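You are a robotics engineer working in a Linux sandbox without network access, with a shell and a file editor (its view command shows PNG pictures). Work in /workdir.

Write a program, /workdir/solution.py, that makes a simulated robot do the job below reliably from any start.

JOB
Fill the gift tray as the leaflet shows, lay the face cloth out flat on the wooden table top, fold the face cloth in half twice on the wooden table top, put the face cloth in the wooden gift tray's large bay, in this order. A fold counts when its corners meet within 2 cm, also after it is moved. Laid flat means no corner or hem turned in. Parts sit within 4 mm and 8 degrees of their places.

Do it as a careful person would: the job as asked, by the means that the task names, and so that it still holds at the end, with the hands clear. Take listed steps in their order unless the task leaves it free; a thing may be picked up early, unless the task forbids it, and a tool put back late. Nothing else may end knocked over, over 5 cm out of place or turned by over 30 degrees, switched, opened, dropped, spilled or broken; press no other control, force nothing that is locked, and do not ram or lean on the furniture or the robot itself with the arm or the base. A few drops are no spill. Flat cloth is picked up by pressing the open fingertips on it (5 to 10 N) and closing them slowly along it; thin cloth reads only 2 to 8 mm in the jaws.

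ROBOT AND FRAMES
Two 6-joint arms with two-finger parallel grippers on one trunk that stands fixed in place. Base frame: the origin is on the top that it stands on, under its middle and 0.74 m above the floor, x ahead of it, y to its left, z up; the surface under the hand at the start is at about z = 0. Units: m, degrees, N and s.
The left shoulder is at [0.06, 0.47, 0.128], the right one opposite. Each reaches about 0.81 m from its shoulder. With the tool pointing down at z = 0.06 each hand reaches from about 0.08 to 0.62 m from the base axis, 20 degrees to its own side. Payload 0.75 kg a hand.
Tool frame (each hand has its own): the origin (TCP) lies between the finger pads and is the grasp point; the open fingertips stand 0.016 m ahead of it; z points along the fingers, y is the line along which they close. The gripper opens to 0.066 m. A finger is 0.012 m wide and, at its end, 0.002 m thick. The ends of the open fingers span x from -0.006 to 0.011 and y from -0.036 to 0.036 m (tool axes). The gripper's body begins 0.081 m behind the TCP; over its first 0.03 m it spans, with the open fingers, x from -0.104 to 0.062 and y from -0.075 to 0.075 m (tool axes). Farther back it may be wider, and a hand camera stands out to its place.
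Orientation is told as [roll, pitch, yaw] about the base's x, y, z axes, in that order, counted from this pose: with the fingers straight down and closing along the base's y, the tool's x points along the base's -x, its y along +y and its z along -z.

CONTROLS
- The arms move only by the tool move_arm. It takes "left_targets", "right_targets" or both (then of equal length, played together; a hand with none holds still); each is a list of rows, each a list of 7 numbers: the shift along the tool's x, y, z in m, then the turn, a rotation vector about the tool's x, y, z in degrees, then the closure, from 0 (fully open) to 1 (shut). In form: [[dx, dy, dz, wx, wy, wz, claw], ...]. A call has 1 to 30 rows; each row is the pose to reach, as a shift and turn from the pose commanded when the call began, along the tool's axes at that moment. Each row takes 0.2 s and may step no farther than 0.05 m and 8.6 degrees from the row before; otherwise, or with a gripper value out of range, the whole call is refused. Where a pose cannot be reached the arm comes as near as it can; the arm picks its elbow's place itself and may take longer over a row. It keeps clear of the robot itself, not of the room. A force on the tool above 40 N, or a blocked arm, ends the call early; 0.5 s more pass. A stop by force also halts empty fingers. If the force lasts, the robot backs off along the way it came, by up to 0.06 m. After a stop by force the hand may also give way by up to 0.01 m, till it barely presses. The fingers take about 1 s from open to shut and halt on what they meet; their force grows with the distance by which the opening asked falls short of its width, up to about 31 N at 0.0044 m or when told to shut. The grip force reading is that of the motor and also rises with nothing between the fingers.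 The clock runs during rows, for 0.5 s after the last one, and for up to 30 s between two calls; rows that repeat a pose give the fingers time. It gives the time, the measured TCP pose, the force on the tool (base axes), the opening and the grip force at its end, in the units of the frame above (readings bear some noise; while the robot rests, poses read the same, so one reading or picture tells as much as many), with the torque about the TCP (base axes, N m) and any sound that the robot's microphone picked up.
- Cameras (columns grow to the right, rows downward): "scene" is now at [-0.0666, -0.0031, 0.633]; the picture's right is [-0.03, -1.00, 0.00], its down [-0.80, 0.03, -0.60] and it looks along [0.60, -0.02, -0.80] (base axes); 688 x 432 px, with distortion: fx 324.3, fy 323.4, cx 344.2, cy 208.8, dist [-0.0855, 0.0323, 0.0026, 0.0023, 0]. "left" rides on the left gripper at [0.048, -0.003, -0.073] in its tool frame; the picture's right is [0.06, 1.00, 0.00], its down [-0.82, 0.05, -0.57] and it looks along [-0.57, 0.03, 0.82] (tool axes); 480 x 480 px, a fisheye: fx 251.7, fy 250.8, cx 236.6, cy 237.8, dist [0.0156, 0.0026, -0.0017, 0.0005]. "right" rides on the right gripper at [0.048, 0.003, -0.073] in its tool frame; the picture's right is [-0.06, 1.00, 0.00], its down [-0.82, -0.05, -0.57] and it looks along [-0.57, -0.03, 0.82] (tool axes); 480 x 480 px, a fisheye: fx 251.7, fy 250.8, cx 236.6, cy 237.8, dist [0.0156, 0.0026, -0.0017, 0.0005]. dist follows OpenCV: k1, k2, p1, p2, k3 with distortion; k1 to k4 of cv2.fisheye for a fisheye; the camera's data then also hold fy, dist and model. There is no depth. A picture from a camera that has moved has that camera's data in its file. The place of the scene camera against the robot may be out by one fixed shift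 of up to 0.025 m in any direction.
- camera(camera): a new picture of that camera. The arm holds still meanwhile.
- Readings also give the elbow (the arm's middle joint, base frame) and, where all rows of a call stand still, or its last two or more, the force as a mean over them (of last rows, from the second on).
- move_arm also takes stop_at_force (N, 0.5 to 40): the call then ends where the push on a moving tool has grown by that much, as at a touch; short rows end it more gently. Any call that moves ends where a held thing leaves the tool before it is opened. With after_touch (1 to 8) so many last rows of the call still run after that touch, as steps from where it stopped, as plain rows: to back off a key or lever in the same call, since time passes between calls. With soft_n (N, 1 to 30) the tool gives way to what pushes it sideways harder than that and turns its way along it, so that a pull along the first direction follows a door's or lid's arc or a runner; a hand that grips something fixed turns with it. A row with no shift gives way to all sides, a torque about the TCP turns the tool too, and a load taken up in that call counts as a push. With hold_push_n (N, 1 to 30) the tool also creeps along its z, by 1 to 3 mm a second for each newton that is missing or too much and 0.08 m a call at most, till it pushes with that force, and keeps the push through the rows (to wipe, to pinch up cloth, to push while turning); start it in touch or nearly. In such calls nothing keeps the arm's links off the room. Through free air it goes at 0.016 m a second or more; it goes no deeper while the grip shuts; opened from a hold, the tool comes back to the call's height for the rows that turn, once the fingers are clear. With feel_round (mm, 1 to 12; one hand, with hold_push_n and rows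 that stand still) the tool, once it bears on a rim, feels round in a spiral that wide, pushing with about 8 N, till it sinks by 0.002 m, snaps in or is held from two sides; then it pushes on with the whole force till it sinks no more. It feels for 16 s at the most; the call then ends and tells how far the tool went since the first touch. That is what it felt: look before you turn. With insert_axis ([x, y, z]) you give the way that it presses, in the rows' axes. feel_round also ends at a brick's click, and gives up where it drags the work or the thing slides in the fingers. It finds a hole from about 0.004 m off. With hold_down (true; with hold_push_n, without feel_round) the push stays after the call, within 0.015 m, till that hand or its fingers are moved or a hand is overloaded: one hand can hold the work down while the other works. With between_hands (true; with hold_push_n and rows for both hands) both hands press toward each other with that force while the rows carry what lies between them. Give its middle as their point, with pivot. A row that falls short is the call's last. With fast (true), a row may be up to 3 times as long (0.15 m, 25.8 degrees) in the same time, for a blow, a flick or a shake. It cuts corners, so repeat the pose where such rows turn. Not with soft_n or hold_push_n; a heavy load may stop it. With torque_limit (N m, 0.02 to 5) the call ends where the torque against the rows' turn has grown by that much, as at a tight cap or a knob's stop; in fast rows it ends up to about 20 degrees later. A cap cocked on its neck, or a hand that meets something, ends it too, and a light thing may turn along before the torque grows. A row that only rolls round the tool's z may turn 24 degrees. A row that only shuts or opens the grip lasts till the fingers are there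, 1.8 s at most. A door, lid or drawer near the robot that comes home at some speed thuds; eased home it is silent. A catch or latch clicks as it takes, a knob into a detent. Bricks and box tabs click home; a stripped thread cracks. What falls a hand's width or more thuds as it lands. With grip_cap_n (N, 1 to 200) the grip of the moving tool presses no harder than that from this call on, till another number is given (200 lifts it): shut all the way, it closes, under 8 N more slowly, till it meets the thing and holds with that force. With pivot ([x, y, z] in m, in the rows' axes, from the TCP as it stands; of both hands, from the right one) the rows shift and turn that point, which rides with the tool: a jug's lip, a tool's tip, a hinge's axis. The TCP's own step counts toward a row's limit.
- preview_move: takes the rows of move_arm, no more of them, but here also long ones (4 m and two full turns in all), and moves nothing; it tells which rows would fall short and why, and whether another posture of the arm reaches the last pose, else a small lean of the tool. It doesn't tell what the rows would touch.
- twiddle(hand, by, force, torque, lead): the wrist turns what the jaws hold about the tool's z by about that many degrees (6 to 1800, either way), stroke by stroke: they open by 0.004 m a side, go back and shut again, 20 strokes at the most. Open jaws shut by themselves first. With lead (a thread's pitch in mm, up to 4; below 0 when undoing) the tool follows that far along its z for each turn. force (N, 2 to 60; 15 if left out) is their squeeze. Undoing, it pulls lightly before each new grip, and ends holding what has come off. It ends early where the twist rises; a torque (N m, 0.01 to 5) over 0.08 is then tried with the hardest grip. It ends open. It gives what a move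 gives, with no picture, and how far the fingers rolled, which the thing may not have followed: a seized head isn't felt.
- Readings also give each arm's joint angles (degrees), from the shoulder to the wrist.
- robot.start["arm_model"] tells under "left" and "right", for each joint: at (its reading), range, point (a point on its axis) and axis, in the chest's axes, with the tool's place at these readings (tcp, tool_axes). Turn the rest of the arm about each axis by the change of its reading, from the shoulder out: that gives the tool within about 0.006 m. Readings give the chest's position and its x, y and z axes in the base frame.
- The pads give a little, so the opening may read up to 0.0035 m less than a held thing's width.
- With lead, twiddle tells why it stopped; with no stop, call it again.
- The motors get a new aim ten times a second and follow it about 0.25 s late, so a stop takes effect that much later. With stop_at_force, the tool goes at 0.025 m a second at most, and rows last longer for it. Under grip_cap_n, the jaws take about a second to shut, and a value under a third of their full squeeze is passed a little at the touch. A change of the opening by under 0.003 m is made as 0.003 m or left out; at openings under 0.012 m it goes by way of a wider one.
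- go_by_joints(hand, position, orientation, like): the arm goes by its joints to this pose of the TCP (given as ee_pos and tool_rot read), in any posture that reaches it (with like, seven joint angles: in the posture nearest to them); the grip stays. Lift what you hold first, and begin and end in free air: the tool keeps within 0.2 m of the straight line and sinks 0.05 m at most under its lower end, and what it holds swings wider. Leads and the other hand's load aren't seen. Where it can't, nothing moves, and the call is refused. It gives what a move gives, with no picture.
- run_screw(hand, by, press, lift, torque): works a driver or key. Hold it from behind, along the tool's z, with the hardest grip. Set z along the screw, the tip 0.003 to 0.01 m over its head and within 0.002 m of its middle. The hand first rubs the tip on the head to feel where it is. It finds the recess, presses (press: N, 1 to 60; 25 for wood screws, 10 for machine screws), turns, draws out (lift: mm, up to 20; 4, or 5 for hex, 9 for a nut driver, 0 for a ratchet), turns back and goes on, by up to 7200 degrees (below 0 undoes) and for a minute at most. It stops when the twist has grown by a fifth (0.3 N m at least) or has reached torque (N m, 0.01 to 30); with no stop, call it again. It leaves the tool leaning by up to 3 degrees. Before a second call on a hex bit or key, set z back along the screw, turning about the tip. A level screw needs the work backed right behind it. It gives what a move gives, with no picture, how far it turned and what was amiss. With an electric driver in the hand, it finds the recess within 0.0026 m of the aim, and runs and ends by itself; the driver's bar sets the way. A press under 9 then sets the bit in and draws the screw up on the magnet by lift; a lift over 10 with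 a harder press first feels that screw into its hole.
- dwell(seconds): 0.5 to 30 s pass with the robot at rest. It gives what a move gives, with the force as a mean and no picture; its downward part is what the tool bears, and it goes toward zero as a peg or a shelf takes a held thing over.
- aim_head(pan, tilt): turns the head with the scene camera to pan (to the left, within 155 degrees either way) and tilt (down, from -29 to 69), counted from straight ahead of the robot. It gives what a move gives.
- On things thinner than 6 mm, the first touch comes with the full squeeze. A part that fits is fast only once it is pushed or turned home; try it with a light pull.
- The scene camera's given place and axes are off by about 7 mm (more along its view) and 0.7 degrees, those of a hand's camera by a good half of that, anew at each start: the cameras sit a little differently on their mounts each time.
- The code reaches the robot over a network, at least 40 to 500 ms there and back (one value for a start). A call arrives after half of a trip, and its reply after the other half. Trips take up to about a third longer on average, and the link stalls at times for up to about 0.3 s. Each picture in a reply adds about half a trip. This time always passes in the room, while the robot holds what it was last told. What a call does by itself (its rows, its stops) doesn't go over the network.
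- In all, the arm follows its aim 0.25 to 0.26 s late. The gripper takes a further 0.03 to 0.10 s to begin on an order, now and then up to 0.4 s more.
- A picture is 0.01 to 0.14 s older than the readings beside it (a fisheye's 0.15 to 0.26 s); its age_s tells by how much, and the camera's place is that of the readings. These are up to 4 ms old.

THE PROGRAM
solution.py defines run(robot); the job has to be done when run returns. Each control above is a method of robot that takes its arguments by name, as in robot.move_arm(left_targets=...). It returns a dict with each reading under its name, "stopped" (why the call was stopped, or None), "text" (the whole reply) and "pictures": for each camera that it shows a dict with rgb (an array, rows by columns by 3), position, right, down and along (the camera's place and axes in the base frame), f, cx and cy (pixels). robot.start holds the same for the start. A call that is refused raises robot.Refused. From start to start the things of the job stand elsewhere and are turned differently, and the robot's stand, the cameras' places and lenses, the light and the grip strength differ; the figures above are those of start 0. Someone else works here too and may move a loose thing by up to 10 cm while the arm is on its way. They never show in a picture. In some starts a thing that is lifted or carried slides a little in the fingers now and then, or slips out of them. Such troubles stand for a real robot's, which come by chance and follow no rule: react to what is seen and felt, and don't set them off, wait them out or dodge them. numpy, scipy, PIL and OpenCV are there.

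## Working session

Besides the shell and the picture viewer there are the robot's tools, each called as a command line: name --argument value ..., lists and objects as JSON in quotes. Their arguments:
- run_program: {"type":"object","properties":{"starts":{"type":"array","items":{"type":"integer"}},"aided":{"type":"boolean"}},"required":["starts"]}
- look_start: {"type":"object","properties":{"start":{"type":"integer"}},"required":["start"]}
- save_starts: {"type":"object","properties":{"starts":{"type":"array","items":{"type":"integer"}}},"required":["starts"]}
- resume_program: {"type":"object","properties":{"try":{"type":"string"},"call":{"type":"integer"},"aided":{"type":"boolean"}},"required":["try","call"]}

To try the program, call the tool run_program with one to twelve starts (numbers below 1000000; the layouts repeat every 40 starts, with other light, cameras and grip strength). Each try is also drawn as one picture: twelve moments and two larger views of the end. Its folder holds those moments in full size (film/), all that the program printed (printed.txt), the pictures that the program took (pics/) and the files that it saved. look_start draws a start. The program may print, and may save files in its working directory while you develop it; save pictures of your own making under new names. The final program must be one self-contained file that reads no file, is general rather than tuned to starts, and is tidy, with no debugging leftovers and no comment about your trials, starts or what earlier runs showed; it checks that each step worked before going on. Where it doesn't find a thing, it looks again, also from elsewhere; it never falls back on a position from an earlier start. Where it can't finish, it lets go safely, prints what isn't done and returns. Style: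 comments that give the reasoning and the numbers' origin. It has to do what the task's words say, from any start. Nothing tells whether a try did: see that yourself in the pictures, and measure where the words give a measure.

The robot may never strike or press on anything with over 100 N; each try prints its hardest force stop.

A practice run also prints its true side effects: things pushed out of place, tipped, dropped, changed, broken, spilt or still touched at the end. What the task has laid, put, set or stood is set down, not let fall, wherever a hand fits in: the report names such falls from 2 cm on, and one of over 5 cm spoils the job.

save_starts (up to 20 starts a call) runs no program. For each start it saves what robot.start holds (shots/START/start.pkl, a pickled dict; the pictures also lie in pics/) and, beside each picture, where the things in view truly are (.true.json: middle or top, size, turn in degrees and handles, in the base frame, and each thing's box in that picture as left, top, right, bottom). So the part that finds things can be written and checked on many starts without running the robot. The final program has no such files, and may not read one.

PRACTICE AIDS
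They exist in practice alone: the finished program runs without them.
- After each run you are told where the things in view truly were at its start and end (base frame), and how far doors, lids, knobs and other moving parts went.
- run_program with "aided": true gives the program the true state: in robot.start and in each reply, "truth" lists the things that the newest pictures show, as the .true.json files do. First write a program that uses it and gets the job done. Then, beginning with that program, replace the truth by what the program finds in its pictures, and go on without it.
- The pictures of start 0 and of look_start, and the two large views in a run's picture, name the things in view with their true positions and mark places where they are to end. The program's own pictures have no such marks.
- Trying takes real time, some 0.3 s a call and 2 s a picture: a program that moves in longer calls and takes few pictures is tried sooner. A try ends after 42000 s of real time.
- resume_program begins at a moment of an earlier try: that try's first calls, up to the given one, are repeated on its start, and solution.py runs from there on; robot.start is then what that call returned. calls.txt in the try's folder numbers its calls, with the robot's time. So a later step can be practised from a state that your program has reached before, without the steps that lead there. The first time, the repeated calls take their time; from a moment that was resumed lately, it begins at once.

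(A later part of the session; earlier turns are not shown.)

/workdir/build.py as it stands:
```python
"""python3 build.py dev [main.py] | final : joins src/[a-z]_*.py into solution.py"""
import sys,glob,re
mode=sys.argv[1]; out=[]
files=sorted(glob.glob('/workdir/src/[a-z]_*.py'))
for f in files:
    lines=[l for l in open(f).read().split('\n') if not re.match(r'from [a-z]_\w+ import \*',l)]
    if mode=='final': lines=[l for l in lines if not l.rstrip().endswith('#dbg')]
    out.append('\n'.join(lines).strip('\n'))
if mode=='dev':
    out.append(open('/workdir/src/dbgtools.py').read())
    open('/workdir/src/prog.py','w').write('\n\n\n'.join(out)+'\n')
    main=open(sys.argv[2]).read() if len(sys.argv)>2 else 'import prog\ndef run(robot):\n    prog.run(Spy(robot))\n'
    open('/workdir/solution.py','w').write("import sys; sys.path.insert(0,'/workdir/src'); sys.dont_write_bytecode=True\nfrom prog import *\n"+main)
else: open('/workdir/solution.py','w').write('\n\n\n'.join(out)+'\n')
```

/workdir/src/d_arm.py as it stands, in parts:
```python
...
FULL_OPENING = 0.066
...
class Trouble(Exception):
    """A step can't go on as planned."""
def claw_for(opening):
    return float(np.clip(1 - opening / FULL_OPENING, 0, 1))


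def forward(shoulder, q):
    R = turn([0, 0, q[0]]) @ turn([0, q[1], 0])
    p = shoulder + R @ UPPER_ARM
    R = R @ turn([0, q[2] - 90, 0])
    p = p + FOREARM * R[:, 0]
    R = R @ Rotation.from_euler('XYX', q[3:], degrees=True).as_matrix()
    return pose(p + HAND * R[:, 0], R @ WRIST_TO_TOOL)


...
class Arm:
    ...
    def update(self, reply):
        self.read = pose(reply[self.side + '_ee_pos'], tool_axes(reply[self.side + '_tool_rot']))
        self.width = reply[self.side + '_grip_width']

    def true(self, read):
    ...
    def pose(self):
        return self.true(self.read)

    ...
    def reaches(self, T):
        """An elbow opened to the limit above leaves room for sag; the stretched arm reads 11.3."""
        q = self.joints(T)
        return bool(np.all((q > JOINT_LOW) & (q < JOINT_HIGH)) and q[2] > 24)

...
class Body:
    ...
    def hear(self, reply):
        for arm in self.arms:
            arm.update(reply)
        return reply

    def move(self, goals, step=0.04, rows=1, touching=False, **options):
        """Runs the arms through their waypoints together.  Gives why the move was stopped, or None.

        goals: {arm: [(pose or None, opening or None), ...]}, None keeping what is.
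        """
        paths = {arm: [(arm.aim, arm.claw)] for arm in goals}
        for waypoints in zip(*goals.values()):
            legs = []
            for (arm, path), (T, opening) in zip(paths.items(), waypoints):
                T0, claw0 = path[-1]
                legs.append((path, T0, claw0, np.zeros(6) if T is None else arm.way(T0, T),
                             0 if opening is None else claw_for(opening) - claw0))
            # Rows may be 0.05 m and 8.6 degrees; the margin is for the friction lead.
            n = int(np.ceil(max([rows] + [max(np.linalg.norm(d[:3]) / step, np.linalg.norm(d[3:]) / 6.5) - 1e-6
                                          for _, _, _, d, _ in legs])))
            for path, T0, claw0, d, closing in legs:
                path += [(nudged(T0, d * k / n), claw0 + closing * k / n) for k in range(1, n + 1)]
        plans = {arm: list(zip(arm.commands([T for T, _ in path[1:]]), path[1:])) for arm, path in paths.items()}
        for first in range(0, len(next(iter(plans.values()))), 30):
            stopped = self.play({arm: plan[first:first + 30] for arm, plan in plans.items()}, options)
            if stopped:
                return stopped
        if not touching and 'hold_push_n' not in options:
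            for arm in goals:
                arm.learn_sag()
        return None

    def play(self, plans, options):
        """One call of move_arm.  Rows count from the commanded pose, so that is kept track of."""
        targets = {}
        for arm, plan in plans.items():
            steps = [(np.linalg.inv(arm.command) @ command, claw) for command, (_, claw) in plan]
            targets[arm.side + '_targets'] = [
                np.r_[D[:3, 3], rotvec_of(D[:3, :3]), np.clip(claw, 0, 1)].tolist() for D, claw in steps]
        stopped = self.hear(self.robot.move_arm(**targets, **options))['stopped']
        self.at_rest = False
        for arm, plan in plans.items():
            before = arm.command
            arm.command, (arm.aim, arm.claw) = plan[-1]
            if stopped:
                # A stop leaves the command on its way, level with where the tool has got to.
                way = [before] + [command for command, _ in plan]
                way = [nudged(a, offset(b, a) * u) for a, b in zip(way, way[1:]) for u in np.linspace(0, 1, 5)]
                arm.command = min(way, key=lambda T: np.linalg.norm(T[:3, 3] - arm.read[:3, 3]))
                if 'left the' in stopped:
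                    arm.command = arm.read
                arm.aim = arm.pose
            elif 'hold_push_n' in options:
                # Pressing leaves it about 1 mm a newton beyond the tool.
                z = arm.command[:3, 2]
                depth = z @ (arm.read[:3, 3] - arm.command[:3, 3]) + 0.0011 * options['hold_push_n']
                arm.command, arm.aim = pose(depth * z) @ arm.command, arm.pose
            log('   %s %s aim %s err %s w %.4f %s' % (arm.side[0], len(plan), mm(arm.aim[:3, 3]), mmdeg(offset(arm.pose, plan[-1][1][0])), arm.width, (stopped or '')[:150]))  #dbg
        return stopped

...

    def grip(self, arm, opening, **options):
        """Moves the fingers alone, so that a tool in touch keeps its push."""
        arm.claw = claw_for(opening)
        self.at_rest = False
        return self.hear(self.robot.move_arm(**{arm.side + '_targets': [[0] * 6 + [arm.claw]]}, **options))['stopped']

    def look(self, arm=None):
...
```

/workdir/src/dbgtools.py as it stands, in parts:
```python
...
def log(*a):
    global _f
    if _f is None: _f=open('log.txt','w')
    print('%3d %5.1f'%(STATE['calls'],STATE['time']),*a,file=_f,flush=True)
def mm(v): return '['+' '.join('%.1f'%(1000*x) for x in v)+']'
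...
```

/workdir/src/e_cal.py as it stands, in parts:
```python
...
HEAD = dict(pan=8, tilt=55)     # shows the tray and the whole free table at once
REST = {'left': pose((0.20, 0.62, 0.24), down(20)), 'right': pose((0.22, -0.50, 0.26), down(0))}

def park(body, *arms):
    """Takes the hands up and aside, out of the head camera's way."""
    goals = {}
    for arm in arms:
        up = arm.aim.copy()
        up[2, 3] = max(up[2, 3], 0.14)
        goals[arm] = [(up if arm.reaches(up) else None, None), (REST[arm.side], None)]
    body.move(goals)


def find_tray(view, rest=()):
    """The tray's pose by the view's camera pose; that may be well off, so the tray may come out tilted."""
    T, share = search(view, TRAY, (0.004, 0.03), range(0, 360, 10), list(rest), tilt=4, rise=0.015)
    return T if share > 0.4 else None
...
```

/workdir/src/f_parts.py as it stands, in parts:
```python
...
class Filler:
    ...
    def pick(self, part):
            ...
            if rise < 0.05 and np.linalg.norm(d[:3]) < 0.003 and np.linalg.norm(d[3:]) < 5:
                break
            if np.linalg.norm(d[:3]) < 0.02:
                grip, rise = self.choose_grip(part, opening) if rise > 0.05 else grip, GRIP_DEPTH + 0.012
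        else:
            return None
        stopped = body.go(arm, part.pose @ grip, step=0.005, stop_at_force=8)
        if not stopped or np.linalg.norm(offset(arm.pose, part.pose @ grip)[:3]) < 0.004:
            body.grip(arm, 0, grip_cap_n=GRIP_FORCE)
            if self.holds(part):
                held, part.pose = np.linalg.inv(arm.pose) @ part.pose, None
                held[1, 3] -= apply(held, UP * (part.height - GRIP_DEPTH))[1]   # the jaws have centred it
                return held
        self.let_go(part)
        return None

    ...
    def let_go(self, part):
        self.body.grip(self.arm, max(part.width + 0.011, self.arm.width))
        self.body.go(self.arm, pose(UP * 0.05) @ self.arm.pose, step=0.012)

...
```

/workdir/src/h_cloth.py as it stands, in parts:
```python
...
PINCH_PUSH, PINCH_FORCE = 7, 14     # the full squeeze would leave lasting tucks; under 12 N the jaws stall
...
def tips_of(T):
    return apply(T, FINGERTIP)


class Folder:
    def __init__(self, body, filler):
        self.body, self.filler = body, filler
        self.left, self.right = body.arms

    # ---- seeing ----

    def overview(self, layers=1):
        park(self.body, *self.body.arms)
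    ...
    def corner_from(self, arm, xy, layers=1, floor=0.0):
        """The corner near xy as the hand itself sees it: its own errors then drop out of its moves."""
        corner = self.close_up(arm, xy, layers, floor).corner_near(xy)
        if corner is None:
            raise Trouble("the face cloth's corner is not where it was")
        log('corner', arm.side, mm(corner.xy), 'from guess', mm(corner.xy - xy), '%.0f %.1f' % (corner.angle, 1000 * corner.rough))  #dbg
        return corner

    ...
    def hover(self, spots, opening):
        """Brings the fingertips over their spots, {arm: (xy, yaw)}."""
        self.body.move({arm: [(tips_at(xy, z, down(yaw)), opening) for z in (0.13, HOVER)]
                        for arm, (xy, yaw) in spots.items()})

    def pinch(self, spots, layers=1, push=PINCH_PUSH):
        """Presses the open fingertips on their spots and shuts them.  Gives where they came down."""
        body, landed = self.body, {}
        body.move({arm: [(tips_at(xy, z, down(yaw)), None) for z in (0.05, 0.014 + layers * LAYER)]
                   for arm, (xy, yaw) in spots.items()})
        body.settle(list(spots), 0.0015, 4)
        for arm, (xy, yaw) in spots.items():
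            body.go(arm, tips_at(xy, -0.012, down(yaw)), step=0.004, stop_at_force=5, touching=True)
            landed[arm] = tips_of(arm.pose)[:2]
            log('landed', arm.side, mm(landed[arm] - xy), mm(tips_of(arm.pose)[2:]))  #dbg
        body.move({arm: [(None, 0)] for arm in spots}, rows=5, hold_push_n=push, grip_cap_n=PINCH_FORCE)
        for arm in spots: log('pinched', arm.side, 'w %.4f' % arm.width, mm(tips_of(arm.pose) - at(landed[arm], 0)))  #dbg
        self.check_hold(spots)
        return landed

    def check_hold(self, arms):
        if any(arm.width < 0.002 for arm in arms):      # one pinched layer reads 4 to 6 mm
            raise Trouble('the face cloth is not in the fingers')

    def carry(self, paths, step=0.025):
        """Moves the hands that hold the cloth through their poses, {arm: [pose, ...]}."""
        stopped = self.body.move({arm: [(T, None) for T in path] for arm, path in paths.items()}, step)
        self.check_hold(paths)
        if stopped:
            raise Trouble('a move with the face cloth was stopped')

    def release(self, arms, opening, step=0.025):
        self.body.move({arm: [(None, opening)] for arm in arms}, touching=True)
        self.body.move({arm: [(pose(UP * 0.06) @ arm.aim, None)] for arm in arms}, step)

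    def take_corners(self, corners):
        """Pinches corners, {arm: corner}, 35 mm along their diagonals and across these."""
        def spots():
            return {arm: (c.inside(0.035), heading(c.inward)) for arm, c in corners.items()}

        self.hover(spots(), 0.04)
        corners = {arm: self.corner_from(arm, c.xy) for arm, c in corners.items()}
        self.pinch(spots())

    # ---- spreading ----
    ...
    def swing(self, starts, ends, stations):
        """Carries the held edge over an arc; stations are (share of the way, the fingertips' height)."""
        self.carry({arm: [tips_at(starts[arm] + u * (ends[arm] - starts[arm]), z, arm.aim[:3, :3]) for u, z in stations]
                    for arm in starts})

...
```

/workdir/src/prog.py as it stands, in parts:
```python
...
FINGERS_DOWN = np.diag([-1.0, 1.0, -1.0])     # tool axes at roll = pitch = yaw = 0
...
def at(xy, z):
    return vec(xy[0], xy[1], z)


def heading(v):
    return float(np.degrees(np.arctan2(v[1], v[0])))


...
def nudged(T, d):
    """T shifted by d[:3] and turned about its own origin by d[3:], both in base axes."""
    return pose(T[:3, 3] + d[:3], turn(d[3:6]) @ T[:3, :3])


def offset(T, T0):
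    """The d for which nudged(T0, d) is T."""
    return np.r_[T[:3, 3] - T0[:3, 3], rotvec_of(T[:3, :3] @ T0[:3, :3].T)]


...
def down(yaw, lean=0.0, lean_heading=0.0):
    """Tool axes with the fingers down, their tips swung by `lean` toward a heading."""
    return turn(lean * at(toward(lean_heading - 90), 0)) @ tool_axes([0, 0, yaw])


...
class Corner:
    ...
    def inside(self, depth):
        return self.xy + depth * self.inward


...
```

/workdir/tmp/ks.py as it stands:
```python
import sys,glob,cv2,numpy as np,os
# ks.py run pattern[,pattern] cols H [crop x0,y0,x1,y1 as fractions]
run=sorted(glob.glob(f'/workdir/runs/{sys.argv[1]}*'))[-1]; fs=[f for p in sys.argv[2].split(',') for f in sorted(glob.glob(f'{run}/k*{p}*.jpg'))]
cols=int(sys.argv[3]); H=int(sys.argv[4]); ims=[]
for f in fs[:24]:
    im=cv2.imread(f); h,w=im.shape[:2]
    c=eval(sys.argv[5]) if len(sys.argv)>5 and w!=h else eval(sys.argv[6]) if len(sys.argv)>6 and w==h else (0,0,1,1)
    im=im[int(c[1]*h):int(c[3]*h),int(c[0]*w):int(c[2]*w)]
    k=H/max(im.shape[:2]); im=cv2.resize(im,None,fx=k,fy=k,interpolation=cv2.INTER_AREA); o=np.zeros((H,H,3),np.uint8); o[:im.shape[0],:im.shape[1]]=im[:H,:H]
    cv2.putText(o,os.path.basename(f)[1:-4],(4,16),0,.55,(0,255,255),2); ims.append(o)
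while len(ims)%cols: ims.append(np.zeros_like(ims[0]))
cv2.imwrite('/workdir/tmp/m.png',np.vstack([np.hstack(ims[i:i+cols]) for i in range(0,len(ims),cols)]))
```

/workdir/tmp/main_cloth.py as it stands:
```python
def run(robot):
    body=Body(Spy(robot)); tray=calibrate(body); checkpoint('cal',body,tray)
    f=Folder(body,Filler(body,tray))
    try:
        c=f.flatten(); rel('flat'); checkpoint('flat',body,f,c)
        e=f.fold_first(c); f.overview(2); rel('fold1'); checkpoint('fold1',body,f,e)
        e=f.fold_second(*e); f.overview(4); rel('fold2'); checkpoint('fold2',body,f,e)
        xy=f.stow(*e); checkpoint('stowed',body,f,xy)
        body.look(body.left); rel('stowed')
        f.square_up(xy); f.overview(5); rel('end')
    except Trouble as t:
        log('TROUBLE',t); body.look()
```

```bash
cd /workdir; python3 - <<'E'
s=open('src/d_arm.py').read()
s=s.replace("""        self.width = reply[self.side + '_grip_width']
""","""        self.width, self.angles = reply[self.side + '_grip_width'], reply[self.side + '_joint angles']
""")
s=s.replace("""        for arm in self.arms:
            arm.update(reply)
        return reply
""","""        for arm in self.arms:
            arm.update(reply)
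            if lost_hold(reply.get('stopped')):     # this ends both arms' commands where the tools are
                arm.command, arm.aim = arm.read, arm.pose
        return reply
""")
s=s.replace("""        stopped = self.hear(self.robot.move_arm(**targets, **options))['stopped']
        self.at_rest = False
        for arm, plan in plans.items():
            before = arm.command
            arm.command, (arm.aim, arm.claw) = plan[-1]
            if stopped:
                # A stop leaves the command on its way, level with where the tool has got to.
                way = [before] + [command for command, _ in plan]
                way = [nudged(a, offset(b, a) * u) for a, b in zip(way, way[1:]) for u in np.linspace(0, 1, 5)]
                arm.command = min(way, key=lambda T: np.linalg.norm(T[:3, 3] - arm.read[:3, 3]))
                if 'left the' in stopped:
                    arm.command = arm.read
                arm.aim = arm.pose
            elif 'hold_push_n' in options:
                # Pressing leaves it about 1 mm a newton beyond the tool.
                z = arm.command[:3, 2]
                depth = z @ (arm.read[:3, 3] - arm.command[:3, 3]) + 0.0011 * options['hold_push_n']
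                arm.command, arm.aim = pose(depth * z) @ arm.command, arm.pose
""","""        stopped = self.hear(self.robot.move_arm(**targets, **options))['stopped']
        self.at_rest = False
        for arm, plan in plans.items():
            arm.claw = plan[-1][1][1]
            if not stopped:
                arm.command, (arm.aim, _) = plan[-1]
            elif not lost_hold(stopped):
                # Other stops leave the command on its way, level with where the tool has got to.
                way = [arm.command] + [command for command, _ in plan]
                way = [nudged(a, offset(b, a) * u) for a, b in zip(way, way[1:]) for u in np.linspace(0, 1, 5)]
                arm.command = min(way, key=lambda T: np.linalg.norm(T[:3, 3] - arm.read[:3, 3]))
                arm.aim = arm.pose
""")
s=s.replace("if not touching and 'hold_push_n' not in options:","if not touching:")
s=s.replace('''    def grip(self, arm, opening, **options):
        """Moves the fingers alone, so that a tool in touch keeps its push."""
        arm.claw = claw_for(opening)
        self.at_rest = False
        return self.hear(self.robot.move_arm(**{arm.side + '_targets': [[0] * 6 + [arm.claw]]}, **options))['stopped']
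''','''    def grip(self, arms, opening, rows=1, **options):
        """Moves the fingers alone, so that a tool in touch keeps its push."""
        targets = {}
        for arm in arms:
            claws, arm.claw = np.linspace(arm.claw, claw_for(opening), rows + 1)[1:], claw_for(opening)
            targets[arm.side + '_targets'] = [[0] * 6 + [float(claw)] for claw in claws]
        stopped = self.hear(self.robot.move_arm(**targets, **options))['stopped']
        self.at_rest = False
        if 'hold_push_n' in options and not stopped:
            for arm in arms:        # pressing leaves the command about 1 mm a newton beyond the tool
                z = arm.command[:3, 2]
                depth = z @ (arm.read[:3, 3] - arm.command[:3, 3]) + 0.0011 * options['hold_push_n']
                arm.command, arm.aim = pose(depth * z) @ arm.command, arm.pose
        return stopped

    def resync(self, arm):
        """Stops leave the commanded pose a little uncertain; a move by joints to where the hand is settles it."""
        angles = Rotation.from_matrix(arm.read[:3, :3] @ FINGERS_DOWN).as_euler('xyz', degrees=True)
        command = arm.read
        self.hear(self.robot.go_by_joints(hand=arm.side, position=command[:3, 3].tolist(),
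                                          orientation=angles.tolist(), like=arm.angles))
        arm.command, arm.sag = command, np.zeros(6)
''')
s=s.replace('''def forward(shoulder, q):''','''def lost_hold(stopped):
    return bool(stopped) and 'left the' in stopped


def forward(shoulder, q):''')
open('src/d_arm.py','w').write(s)
s=open('src/f_parts.py').read()
s=s.replace("body.grip(arm, 0,","body.grip([arm], 0,").replace("self.body.grip(self.arm, max","self.body.grip([self.arm], max")
open('src/f_parts.py','w').write(s)
s=open('src/e_cal.py').read()
s=s.replace("REST = {'left': pose((0.20, 0.62, 0.24), down(20)), 'right': pose((0.22, -0.50, 0.26), down(0))}","REST = {'left': pose((0.31, 0.60, 0.24), down(0)), 'right': pose((0.33, -0.52, 0.26), down(0))}")
s=s.replace("""    goals = {}
    for arm in arms:
        up = arm.aim.copy()
        up[2, 3] = max(up[2, 3], 0.14)
        goals[arm] = [(up if arm.reaches(up) else None, None), (REST[arm.side], None)]
    body.move(goals)
""","""    goals = {}
    for arm in [arm for arm in arms if arm.aim is not REST[arm.side]]:
        up = arm.aim.copy()
        up[2, 3] = max(up[2, 3], 0.14)
        goals[arm] = [(up if arm.reaches(up) else None, None), (REST[arm.side], None)]
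    if goals and body.move(goals):
        raise Trouble('an arm is held up')
    for arm in goals:
        body.resync(arm)
        arm.aim = REST[arm.side]
""")
open('src/e_cal.py','w').write(s)
s=open('src/h_cloth.py').read()
s=s.replace("""        body.move({arm: [(None, 0)] for arm in spots}, rows=5, hold_push_n=push, grip_cap_n=PINCH_FORCE)
        for arm in spots: log('pinched', arm.side, 'w %.4f' % arm.width, mm(tips_of(arm.pose) - at(landed[arm], 0)))  #dbg
        self.check_hold(spots)
        return landed

    def check_hold(self, arms):
        if any(arm.width < 0.002 for arm in arms):      # one pinched layer reads 4 to 6 mm
            raise Trouble('the face cloth is not in the fingers')
""","""        if body.grip(spots, 0, 5, hold_push_n=push, grip_cap_n=PINCH_FORCE):
            body.grip(spots, 0, hold_push_n=push)       # the buckling cloth can pass for a slip
        for arm in spots: log('pinched', arm.side, 'w %.4f' % arm.width, mm(tips_of(arm.pose) - at(landed[arm], 0)))  #dbg
        return landed
""")
s=s.replace("""class Folder:""","""def holds_cloth(arm):
    return 0.002 < arm.width < 0.025        # one pinched layer reads 4 to 6 mm, two read 8 to 13


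class Folder:""")
s=s.replace("""        stopped = self.body.move({arm: [(T, None) for T in path] for arm, path in paths.items()}, step)
        self.check_hold(paths)
        if stopped:
            raise Trouble('a move with the face cloth was stopped')
""","""        goals = {arm: [(T, None) for T in path] for arm, path in paths.items()}
        if not all(map(holds_cloth, paths)) or self.body.move(goals, step, touching=touching):
            raise Trouble('the face cloth was not held')
""")
s=s.replace("def carry(self, paths, step=0.025):","def carry(self, paths, step=0.025, touching=True):")
s=s.replace("""        self.body.move({arm: [(None, opening)] for arm in arms}, touching=True)
""","""        self.body.grip(arms, opening)
""")
s=s.replace('''        """Pinches corners, {arm: corner}, 35 mm along their diagonals and across these."""
        def spots():
            return {arm: (c.inside(0.035), heading(c.inward)) for arm, c in corners.items()}

        self.hover(spots(), 0.04)
        corners = {arm: self.corner_from(arm, c.xy) for arm, c in corners.items()}
        self.pinch(spots())
''','''        """Pinches corners, {arm: corner}, across their diagonals.  A wider span buckles more easily."""
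        for opening in (0.05, 0.058, FULL_OPENING):
            def spots():
                return {arm: (c.inside(opening / 2 + 0.012), heading(c.inward)) for arm, c in corners.items()}

            self.hover(spots(), opening)
            corners = {arm: self.corner_from(arm, c.xy) for arm, c in corners.items()}
            self.pinch(spots())
            corners = {arm: c for arm, c in corners.items() if not holds_cloth(arm)}
            if not corners:
                return
            self.release(corners, opening)
''')
s=s.replace("""arm.aim[:3, :3]) for u, z in stations]
                    for arm in starts})""","""arm.aim[:3, :3]) for u, z in stations]
                    for arm in starts}, touching=False)""")
open('src/h_cloth.py','w').write(s)
E
python3 build.py dev tmp/main_cloth.py && python3 -c "import solution"
```

```text
(no output)
```

run_program --starts '[0,33,36]' --aided true

```text
start 0: the program crashed; ended at 149 s after 98 calls; force stops 0; side effects: face cloth is still touched; picture: runs/031_start0/film.png
truly, at the start (base frame, m): wooden gift tray middle [0.31, 0.455, 0.018], turned -90.0 degrees; slatted soap dish middle [0.486, 0.535, 0.024], turned -90.0 degrees; blossom bath soap middle [0.486, 0.445, 0.021], turned -90.0 degrees; hand balm tin middle [0.479, 0.377, 0.025], turned -112.0 degrees; face cloth middle [0.468, -0.38, 0.007], its own corners [[0.454, -0.43, 0.008], [0.617, -0.527, 0.024], [0.384, -0.352, 0.008], [0.354, -0.215, 0.003]], 63% lying open; wooden table top top [0.346, 0.12, 0.0], turned -90.0 degrees; wooden gift tray's large bay top [0.31, 0.502, 0.006], turned -90.0 degrees; gift board middle [0.486, 0.45, 0.004], turned -90.0 degrees; bath gift leaflet middle [0.636, 0.55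, 0.133], turned -90.0 degrees; microwave door middle [0.346, -0.804, 0.311], turned to 0.0 degrees (shut 0.0, open 100.0)
truly, at the end (base frame, m): wooden gift tray middle [0.31, 0.455, 0.018], turned -90.0 degrees; slatted soap dish middle [0.486, 0.535, 0.024], turned -90.0 degrees; blossom bath soap middle [0.486, 0.445, 0.021], turned -90.0 degrees; hand balm tin middle [0.479, 0.377, 0.025], turned -112.0 degrees; face cloth middle [0.297, -0.058, 0.004], its own corners [[0.143, -0.185, 0.017], [0.439, -0.217, 0.003], [0.434, 0.086, 0.003], [0.156, 0.081, 0.019]], 93% lying open; wooden table top top [0.346, 0.12, 0.0], turned -90.0 degrees; wooden gift tray's large bay top [0.31, 0.502, 0.006], turned -90.0 degrees; gift board middle [0.486, 0.45, 0.004], turned -90.0 degrees; bath gift leaflet middle [0.636, 0.55, 0.133], turned -90.0 degrees
truly, parts that move: microwave door turns from 0 (shut) to 100 (open) degrees: 0 at the start, 0 to 0 on the way, 0 at the end; top left sink unit drawer slides from 0 (shut) to 475 (open) mm: 0 at the start, 0 to 0 on the way, 0 at the end
Traceback (most recent call last):
  File "solution.py", line 7, in run
    c=f.flatten(); rel('flat'); checkpoint('flat',body,f,c)
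  File "/workdir/src/prog.py", line 1355, in flatten
    self.drag(min(corners, key=lambda c: c.inward @ unit(STAGE - c.xy)))
    ~~~~~~~~~^^^^^^^^^^^^^^^^^^^^^^^^^^^^^^^^^^^^^^^^^^^^^^^^^^^^^^^^^^^
  File "/workdir/src/prog.py", line 1318, in drag
    self.carry({arm: [tips_at(tips_of(arm.aim), 0.025, R), tips_at(STAGE, 0.025, R), tips_at(STAGE, 0.006, R)]}, 0.03)
    ~~~~~~~~~~^^^^^^^^^^^^^^^^^^^^^^^^^^^^^^^^^^^^^^^^^^^^^^^^^^^^^^^^^^^^^^^^^^^^^^^^^^^^^^^^^^^^^^^^^^^^^^^^^^^^^^^^
  File "/workdir/src/prog.py", line 1290, in carry
    if not all(map(holds_cloth, paths)) or self.body.move(goals, step, touching=touching):
                                           ~~~~~~~~~~~~~~^^^^^^^^^^^^^^^^^^^^^^^^^^^^^^^^
  File "/workdir/src/prog.py", line 639, in move
    stopped = self.play({arm: plan[first:first + 30] for arm, plan in plans.items()}, options)
  File "/workdir/src/prog.py", line 654, in play
    stopped = self.hear(self.robot.move_arm(**targets, **options))['stopped']
                        ~~~~~~~~~~~~~~~~~~~^^^^^^^^^^^^^^^^^^^^^^
  File "/workdir/src/prog.py", line 1493, in g
    r=f(**k); STATE['calls']+=1; s._see(r); s._rec(n,k,r); return r
Refused: row 1 steps farther than a row can; nothing moved

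start 33: the program crashed; ended at 106 s after 68 calls; force stops 0; side effects: face cloth is still touched; picture: runs/031_start33/film.png
truly, at the start (base frame, m): wooden gift tray middle [0.316, 0.34, 0.018], turned -90.0 degrees; slatted soap dish middle [0.486, 0.435, 0.024], turned -90.0 degrees; blossom bath soap middle [0.476, 0.332, 0.021], turned 104.0 degrees; hand balm tin middle [0.468, 0.232, 0.025], turned -146.0 degrees; face cloth middle [0.409, -0.477, 0.007], its own corners [[0.414, -0.529, 0.008], [0.6, -0.563, 0.024], [0.32, -0.48, 0.008], [0.244, -0.362, 0.003]], 62% lying open; wooden table top top [0.346, 0.02, 0.0], turned -90.0 degrees; wooden gift tray's large bay top [0.316, 0.387, 0.006], turned -90.0 degrees; gift board middle [0.486, 0.35, 0.004], turned -90.0 degrees
truly, at the end (base frame, m): wooden gift tray middle [0.316, 0.34, 0.018], turned -90.0 degrees; slatted soap dish middle [0.486, 0.435, 0.024], turned -90.0 degrees; blossom bath soap middle [0.476, 0.332, 0.021], turned 104.0 degrees; hand balm tin middle [0.468, 0.232, 0.025], turned -146.0 degrees; face cloth middle [0.304, -0.119, 0.007], its own corners [[0.146, -0.192, 0.02], [0.388, -0.31, 0.022], [0.24, -0.063, 0.008], [0.248, 0.061, 0.006]], 64% lying open; wooden table top top [0.346, 0.02, 0.0], turned -90.0 degrees; wooden gift tray's large bay top [0.316, 0.387, 0.006], turned -90.0 degrees; gift board middle [0.486, 0.35, 0.004], turned -90.0 degrees
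truly, parts that move: microwave door turns from 0 (shut) to 100 (open) degrees: 0 at the start, 0 to 0 on the way, 0 at the end
Traceback (most recent call last):
  File "solution.py", line 7, in run
    c=f.flatten(); rel('flat'); checkpoint('flat',body,f,c)
  File "/workdir/src/prog.py", line 1353, in flatten
    self.spread(*edges[0])
    ~~~~~~~~~~~^^^^^^^^^^^
  File "/workdir/src/prog.py", line 1323, in spread
    self.take_corners({self.left: first, self.right: second})
    ~~~~~~~~~~~~~~~~~^^^^^^^^^^^^^^^^^^^^^^^^^^^^^^^^^^^^^^^^
  File "/workdir/src/prog.py", line 1309, in take_corners
    self.release(corners, opening)
    ~~~~~~~~~~~~^^^^^^^^^^^^^^^^^^
  File "/workdir/src/prog.py", line 1295, in release
    self.body.move({arm: [(pose(UP * 0.06) @ arm.aim, None)] for arm in arms}, step)
    ~~~~~~~~~~~~~~^^^^^^^^^^^^^^^^^^^^^^^^^^^^^^^^^^^^^^^^^^^^^^^^^^^^^^^^^^^^^^^^^^
  File "/workdir/src/prog.py", line 639, in move
    stopped = self.play({arm: plan[first:first + 30] for arm, plan in plans.items()}, options)
  File "/workdir/src/prog.py", line 654, in play
    stopped = self.hear(self.robot.move_arm(**targets, **options))['stopped']
                        ~~~~~~~~~~~~~~~~~~~^^^^^^^^^^^^^^^^^^^^^^
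  File "/workdir/src/prog.py", line 1493, in g
    r=f(**k); STATE['calls']+=1; s._see(r); s._rec(n,k,r); return r
Refused: row 1 steps farther than a row can; nothing moved

start 36: the program crashed; ended at 190 s after 110 calls; force stops 0; side effects: none; picture: runs/031_start36/film.png
truly, at the start (base frame, m): wooden gift tray middle [0.316, 0.44, 0.018], turned -90.0 degrees; slatted soap dish middle [0.486, 0.535, 0.024], turned -90.0 degrees; blossom bath soap middle [0.486, 0.445, 0.021], turned -90.0 degrees; hand balm tin middle [0.471, 0.298, 0.022], turned -163.0 degrees; face cloth middle [0.444, -0.357, 0.007], its own corners [[0.415, -0.4, 0.008], [0.537, -0.544, 0.024], [0.374, -0.302, 0.008], [0.391, -0.163, 0.003]], 62% lying open; wooden table top top [0.346, 0.12, 0.0], turned -90.0 degrees; wooden gift tray's large bay top [0.316, 0.487, 0.006], turned -90.0 degrees; gift board middle [0.486, 0.45, 0.004], turned -90.0 degrees; bath gift leaflet middle [0.636, 0.55, 0.133], turned -90.0 degrees
truly, at the end (base frame, m): wooden gift tray middle [0.316, 0.44, 0.018], turned -90.0 degrees; slatted soap dish middle [0.486, 0.535, 0.024], turned -90.0 degrees; blossom bath soap middle [0.486, 0.445, 0.021], turned -90.0 degrees; hand balm tin middle [0.471, 0.298, 0.022], turned -163.0 degrees; face cloth middle [0.267, -0.012, 0.007], its own corners [[0.149, -0.181, 0.005], [0.298, 0.006, 0.014], [0.444, 0.075, 0.003], [0.143, 0.077, 0.004]], 54% lying open; wooden table top top [0.346, 0.12, 0.0], turned -90.0 degrees; wooden gift tray's large bay top [0.316, 0.487, 0.006], turned -90.0 degrees; gift board middle [0.486, 0.45, 0.004], turned -90.0 degrees; bath gift leaflet middle [0.636, 0.55, 0.133], turned -90.0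 degrees
truly, parts that move: microwave door turns from 0 (shut) to 100 (open) degrees: 0 at the start, 0 to 0 on the way, 0 at the end; top left sink unit drawer slides from 0 (shut) to 475 (open) mm: 0 at the start, 0 to 0 on the way, 0 at the end
Traceback (most recent call last):
  File "solution.py", line 7, in run
    c=f.flatten(); rel('flat'); checkpoint('flat',body,f,c)
  File "/workdir/src/prog.py", line 1355, in flatten
    self.drag(min(corners, key=lambda c: c.inward @ unit(STAGE - c.xy)))
    ~~~~~~~~~^^^^^^^^^^^^^^^^^^^^^^^^^^^^^^^^^^^^^^^^^^^^^^^^^^^^^^^^^^^
  File "/workdir/src/prog.py", line 1316, in drag
    self.take_corners({arm: corner})
    ~~~~~~~~~~~~~~~~~^^^^^^^^^^^^^^^
  File "/workdir/src/prog.py", line 1309, in take_corners
    self.release(corners, opening)
    ~~~~~~~~~~~~^^^^^^^^^^^^^^^^^^
  File "/workdir/src/prog.py", line 1295, in release
    self.body.move({arm: [(pose(UP * 0.06) @ arm.aim, None)] for arm in arms}, step)
    ~~~~~~~~~~~~~~^^^^^^^^^^^^^^^^^^^^^^^^^^^^^^^^^^^^^^^^^^^^^^^^^^^^^^^^^^^^^^^^^^
  File "/workdir/src/prog.py", line 639, in move
    stopped = self.play({arm: plan[first:first + 30] for arm, plan in plans.items()}, options)
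  File "/workdir/src/prog.py", line 654, in play
    stopped = self.hear(self.robot.move_arm(**targets, **options))['stopped']
                        ~~~~~~~~~~~~~~~~~~~^^^^^^^^^^^^^^^^^^^^^^
  File "/workdir/src/prog.py", line 1493, in g
    r=f(**k); STATE['calls']+=1; s._see(r); s._rec(n,k,r); return r
Refused: row 1 steps farther than a row can; nothing moved
```

```bash
cd /workdir; cat > tmp/cl.sh <<'E'
# cl.sh run [pattern] : cloth summary
for d in /workdir/runs/$1_start*; do echo == $d; grep -E "${2:-flatten|pinched [lr]|REL|TROUBLE|fold1 held|fold2 hem|left the}" $d/log.txt | cut -c1-${3:-150}; done
E
sh tmp/cl.sh 031
```

```text
== /workdir/runs/031_start0
 39  54.2 flatten 1 0 0.0525
 49  68.0 pinched right w 0.0000 [2.4 0.8 15.1]
 61  84.6 pinched right w 0.0051 [2.0 2.2 5.5]
 67  95.6 flatten 2 1 0.0562
 79 115.1 pinched left w 0.0051 [2.7 -4.5 2.6]
 79 115.1 pinched right w 0.0048 [2.9 4.4 5.0]
 87 131.6 flatten 3 2 0.0821
 97 149.0 pinched right w 0.0051 [1.2 6.3 4.3]
== /workdir/runs/031_start33
 39  58.3 flatten 1 0 0.0528
 48  73.2 pinched right w 0.0047 [1.1 0.2 5.6]
 54  85.0 flatten 2 1 0.0578
 66 104.4 pinched left w 0.0000 [2.5 -4.0 3.9]
 66 104.4 pinched right w 0.0047 [0.3 1.8 5.4]
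== /workdir/runs/031_start36
 39  60.3 flatten 1 0 0.0531
 49  75.7 pinched right w 0.0000 [3.4 1.2 12.7]
 57  90.7 pinched right w 0.0049 [2.7 1.7 5.2]
 63 101.9 flatten 2 1 0.0567
 75 123.1 pinched left w 0.0050 [1.5 -7.1 2.9]
 75 123.1 pinched right w 0.0047 [0.8 1.7 4.8]
 83 141.6 flatten 2 1 0.0800
 92 159.6 pinched right w 0.0043 [1.6 1.3 5.6]
 98 172.0 flatten 2 1 0.0453
108 188.3 pinched right w 0.0000 [0.7 0.6 13.3]
```

```bash
cd /workdir; sed -n '/CHECKPOINT cal/,$p' runs/031_start0/log.txt | cut -c1-190; python3 tmp/ks.py 031_start0 over,right,left 4 400
```

```text
 35  46.3 CHECKPOINT cal
 36  52.4    l 2 aim [310.0 600.0 240.0] err [-1.9 -0.5 -3.2](-0.2 0.5 -0.0) w 0.0659 
 36  52.4    r 2 aim [330.0 -520.0 260.0] err [1.1 0.7 -4.4](0.1 0.8 -0.4) w 0.0659 
 39  54.2   see over area 0.0525 c3[3.0 -1.5] | true [[454, -430, 8], [617, -527, 24], [384, -352, 8], [354, -215, 3]] 0.63
 39  54.2 flatten 1 0 0.0525
 40  57.2    r 10 aim [384.4 -245.7 86.0] err [-3.1 1.5 -5.4](-0.5 1.1 -0.1) w 0.0518 
 42  58.3   see right area 0.0104 c3[1.1 -0.7] | true [[454, -430, 8], [617, -527, 24], [384, -352, 8], [354, -215, 3]] 0.63
 42  58.3 corner right [355.1 -215.7] from guess [-1.9 0.8] 87 0.4
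 43  59.7    r 2 aim [382.6 -244.7 36.0] err [-1.1 -1.8 -5.3](-0.7 0.3 -0.1) w 0.0518 
 44  60.8    r 1 aim [382.6 -244.7 36.0] err [-2.4 -1.7 -5.7](-0.6 0.8 0.6) w 0.0518 
 45  61.7    r 1 aim [382.6 -244.7 36.0] err [-0.4 -1.8 -4.2](-0.2 0.5 0.1) w 0.0518 
 46  62.6    r 1 aim [382.6 -244.7 36.0] err [1.3 -2.0 -0.3](0.0 0.0 -0.0) w 0.0518 
 47  63.5    r 1 aim [382.6 -244.7 36.0] err [-0.0 0.7 1.3](0.1 -0.2 -0.1) w 0.0518 
 48  64.8    r 8 aim [383.8 -243.2 37.2] err [1.2 1.6 33.2](0.4 -0.5 -0.1) w 0.0518 stopped in row 1 (right hand): the force on the tool changed by as much as was asked; the commanded pose n
 48  64.8 landed right [1.4 1.7] [21.2]
 49  68.0 pinched right w 0.0000 [2.4 0.8 15.1]
 51  70.8    r 3 aim [386.0 -242.4 91.2] err [-1.7 1.1 8.3](0.6 -0.7 -0.2) w 0.0499 
 52  72.3    r 4 aim [385.4 -247.6 86.0] err [2.6 3.6 11.6](0.6 -1.1 0.0) w 0.0582 
 54  73.4   see right area 0.0111 c3[1.4 -0.8] | true [[454, -430, 8], [617, -527, 24], [384, -352, 8], [354, -215, 3]] 0.63
 54  73.4 corner right [355.4 -215.8] from guess [0.3 -0.1] 89 0.8
 55  74.8    r 2 aim [385.2 -248.1 36.0] err [0.3 -2.6 0.8](0.1 0.1 -0.0) w 0.0582 
 56  75.7    r 1 aim [385.2 -248.1 36.0] err [0.8 -2.3 -1.4](0.1 0.1 -0.5) w 0.0582 
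 57  76.6    r 1 aim [385.2 -248.1 36.0] err [-1.6 -0.7 -0.9](-0.5 0.3 0.2) w 0.0582 
 58  77.5    r 1 aim [385.2 -248.1 36.0] err [-0.6 1.2 -0.8](0.0 0.0 0.2) w 0.0582 
 59  78.3    r 1 aim [385.2 -248.1 36.0] err [-0.1 0.9 -0.7](0.0 0.0 0.3) w 0.0582 
 60  80.5    r 8 aim [385.5 -249.6 22.3] err [0.3 -1.5 18.3](-0.0 -0.1 -0.4) w 0.0582 stopped in row 6 (right hand): the force on the tool changed by as much as was asked; the commanded pose
 60  80.5 landed right [0.3 -1.5] [6.3]
 61  84.6 pinched right w 0.0051 [2.0 2.2 5.5]
 62  87.9    r 13 aim [271.9 37.7 22.0] err [1.0 2.0 -0.9](-0.1 -0.4 0.1) w 0.0051 
 64  90.6    r 3 aim [271.9 37.7 82.0] err [1.0 0.7 -15.1](-1.1 0.1 0.3) w 0.0458 
 65  94.7    r 17 aim [330.0 -520.0 260.0] err [-3.2 0.4 7.2](0.3 -1.5 0.1) w 0.0458 
 67  95.6   see over area 0.0562 c3[0.7 1.3] c0[3.1 -2.2] | true [[189, -193, 3], [462, -268, 24], [264, -55, 9], [241, 78, 4]] 0.66
 67  95.6 flatten 2 1 0.0562
 68 100.0    l 17 aim [267.9 49.0 86.0] err [3.7 3.1 -6.6](1.3 0.2 0.1) w 0.0499 
 68 100.0    r 17 aim [226.9 -175.4 86.0] err [-0.5 -1.2 -5.2](-1.1 0.3 0.1) w 0.0490 
 70 101.2   see left area 0.0093 c3[-1.9 1.6] | true [[189, -193, 3], [462, -268, 24], [264, -55, 9], [241, 78, 4]] 0.66
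 70 101.2 corner left [239.1 79.6] from guess [-2.6 0.3] 70 1.5
 71 101.2   see right area 0.0091 c0[0.7 -0.9] | true [[189, -193, 3], [462, -268, 24], [264, -55, 9], [241, 78, 4]] 0.66
 71 101.2 corner right [189.7 -193.9] from guess [-2.4 1.3] 78 1.0
 72 103.0    l 2 aim [265.6 49.6 36.0] err [-2.5 1.4 -8.9](1.0 0.3 0.0) w 0.0499 
 72 103.0    r 2 aim [224.9 -174.9 36.0] err [-3.3 -2.0 -4.3](-0.5 0.3 0.0) w 0.0490 
 73 103.9    l 1 aim [265.6 49.6 36.0] err [-2.5 0.7 -7.9](0.9 0.5 -0.2) w 0.0499 
 73 103.9    r 1 aim [224.9 -174.9 36.0] err [-2.9 -2.1 -4.9](-0.6 0.2 0.1) w 0.0490 
 74 104.7    l 1 aim [265.6 49.6 36.0] err [-1.1 -0.2 -7.4](0.6 0.2 -0.2) w 0.0499 
 74 104.7    r 1 aim [224.9 -174.9 36.0] err [-0.0 -2.2 -3.0](-0.5 0.3 -0.1) w 0.0490 
 75 105.7    l 1 aim [265.6 49.6 36.0] err [1.0 -0.8 1.3](-0.4 0.0 -0.2) w 0.0499 
 75 105.7    r 1 aim [224.9 -174.9 36.0] err [1.6 0.7 0.0](-0.0 -0.2 -0.2) w 0.0490 
 76 106.6    l 1 aim [265.6 49.6 36.0] err [0.7 1.5 -0.1](0.2 -0.3 0.1) w 0.0499 
 76 106.6    r 1 aim [224.9 -174.9 36.0] err [2.1 2.0 2.3](0.5 -0.4 0.1) w 0.0490 
 77 109.0    l 8 aim [265.1 50.0 19.2] err [-0.5 0.4 15.2](-0.5 -0.3 -0.4) w 0.0499 stopped in row 8 (left hand): the force on the tool changed by as much as was asked; the commanded pose no
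 77 109.0 landed left [-0.4 0.3] [3.2]
 78 111.1    r 8 aim [227.0 -173.0 21.4] err [2.1 1.9 17.4](-0.1 -0.1 -0.2) w 0.0490 stopped in row 6 (right hand): the force on the tool changed by as much as was asked; the commanded pose 
 78 111.1 landed right [2.1 1.8] [5.4]
 79 115.1 pinched left w 0.0051 [2.7 -4.5 2.6]
 79 115.1 pinched right w 0.0048 [2.9 4.4 5.0]
 80 121.8    l 30 aim [230.0 68.0 48.5] err [-3.8 -6.6 13.8](-1.7 -1.0 -1.2) w 0.0051 
 80 121.8    r 30 aim [230.0 -188.0 48.5] err [-0.7 9.1 10.9](1.3 -0.8 0.3) w 0.0048 
 81 123.1    l 3 aim [185.0 68.0 21.0] err [-1.6 -6.6 13.4](-2.2 -0.8 -0.6) w 0.0051 
 81 123.1    r 3 aim [185.0 -188.0 21.0] err [1.8 11.8 12.5](1.5 -0.8 -0.1) w 0.0048 
 83 125.8    l 3 aim [185.0 68.0 81.0] err [1.6 1.0 5.3](-0.4 -0.3 -0.3) w 0.0458 
 83 125.8    r 3 aim [185.0 -188.0 81.0] err [0.8 2.4 6.4](0.2 -0.2 -0.3) w 0.0461 
 84 129.7    l 16 aim [310.0 600.0 240.0] err [-4.4 -4.6 12.1](-0.1 -1.8 -0.6) w 0.0458 
 84 129.7    r 16 aim [330.0 -520.0 260.0] err [-0.7 1.1 5.3](0.4 -0.8 0.5) w 0.0461 
 87 131.6   see over area 0.0821 c1[0.0 0.8] c2[-1.8 -0.3] c3[2.4 0.1] | true [[150, -206, 17], [441, -222, 3], [445, 79, 3], [148, 78, 3]] 0.98
 87 131.6 flatten 3 2 0.0821
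 88 136.2    r 18 aim [181.4 52.8 86.0] err [1.2 -2.9 -9.4](-1.0 0.0 -0.1) w 0.0493 
 90 137.3   see right area 0.0099 c3[0.4 0.8] | true [[150, -206, 17], [441, -222, 3], [445, 79, 3], [148, 78, 3]] 0.98
 90 137.3 corner right [148.4 78.8] from guess [-1.9 0.7] 79 1.0
 91 138.7    r 2 aim [179.2 53.2 36.0] err [-3.9 -2.5 -9.2](-0.8 0.3 0.2) w 0.0493 
 92 139.6    r 1 aim [179.2 53.2 36.0] err [-2.2 -3.8 -9.3](-1.1 0.0 0.3) w 0.0493 
 93 140.5    r 1 aim [179.2 53.2 36.0] err [0.6 -0.3 -1.5](-0.6 0.3 -0.2) w 0.0493 
 94 141.4    r 1 aim [179.2 53.2 36.0] err [2.0 2.5 0.8](0.4 -0.2 -0.1) w 0.0493 
 95 142.2    r 1 aim [179.2 53.2 36.0] err [1.2 0.2 -2.0](0.1 -0.0 -0.0) w 0.0493 
 96 144.7    r 8 aim [177.0 54.9 21.3] err [-2.1 1.7 17.3](0.7 0.1 -0.1) w 0.0493 stopped in row 8 (right hand): the force on the tool changed by as much as was asked; the commanded pose now
 96 144.7 landed right [-2.2 1.9] [5.4]
 97 149.0 pinched right w 0.0051 [1.2 6.3 4.3]
```

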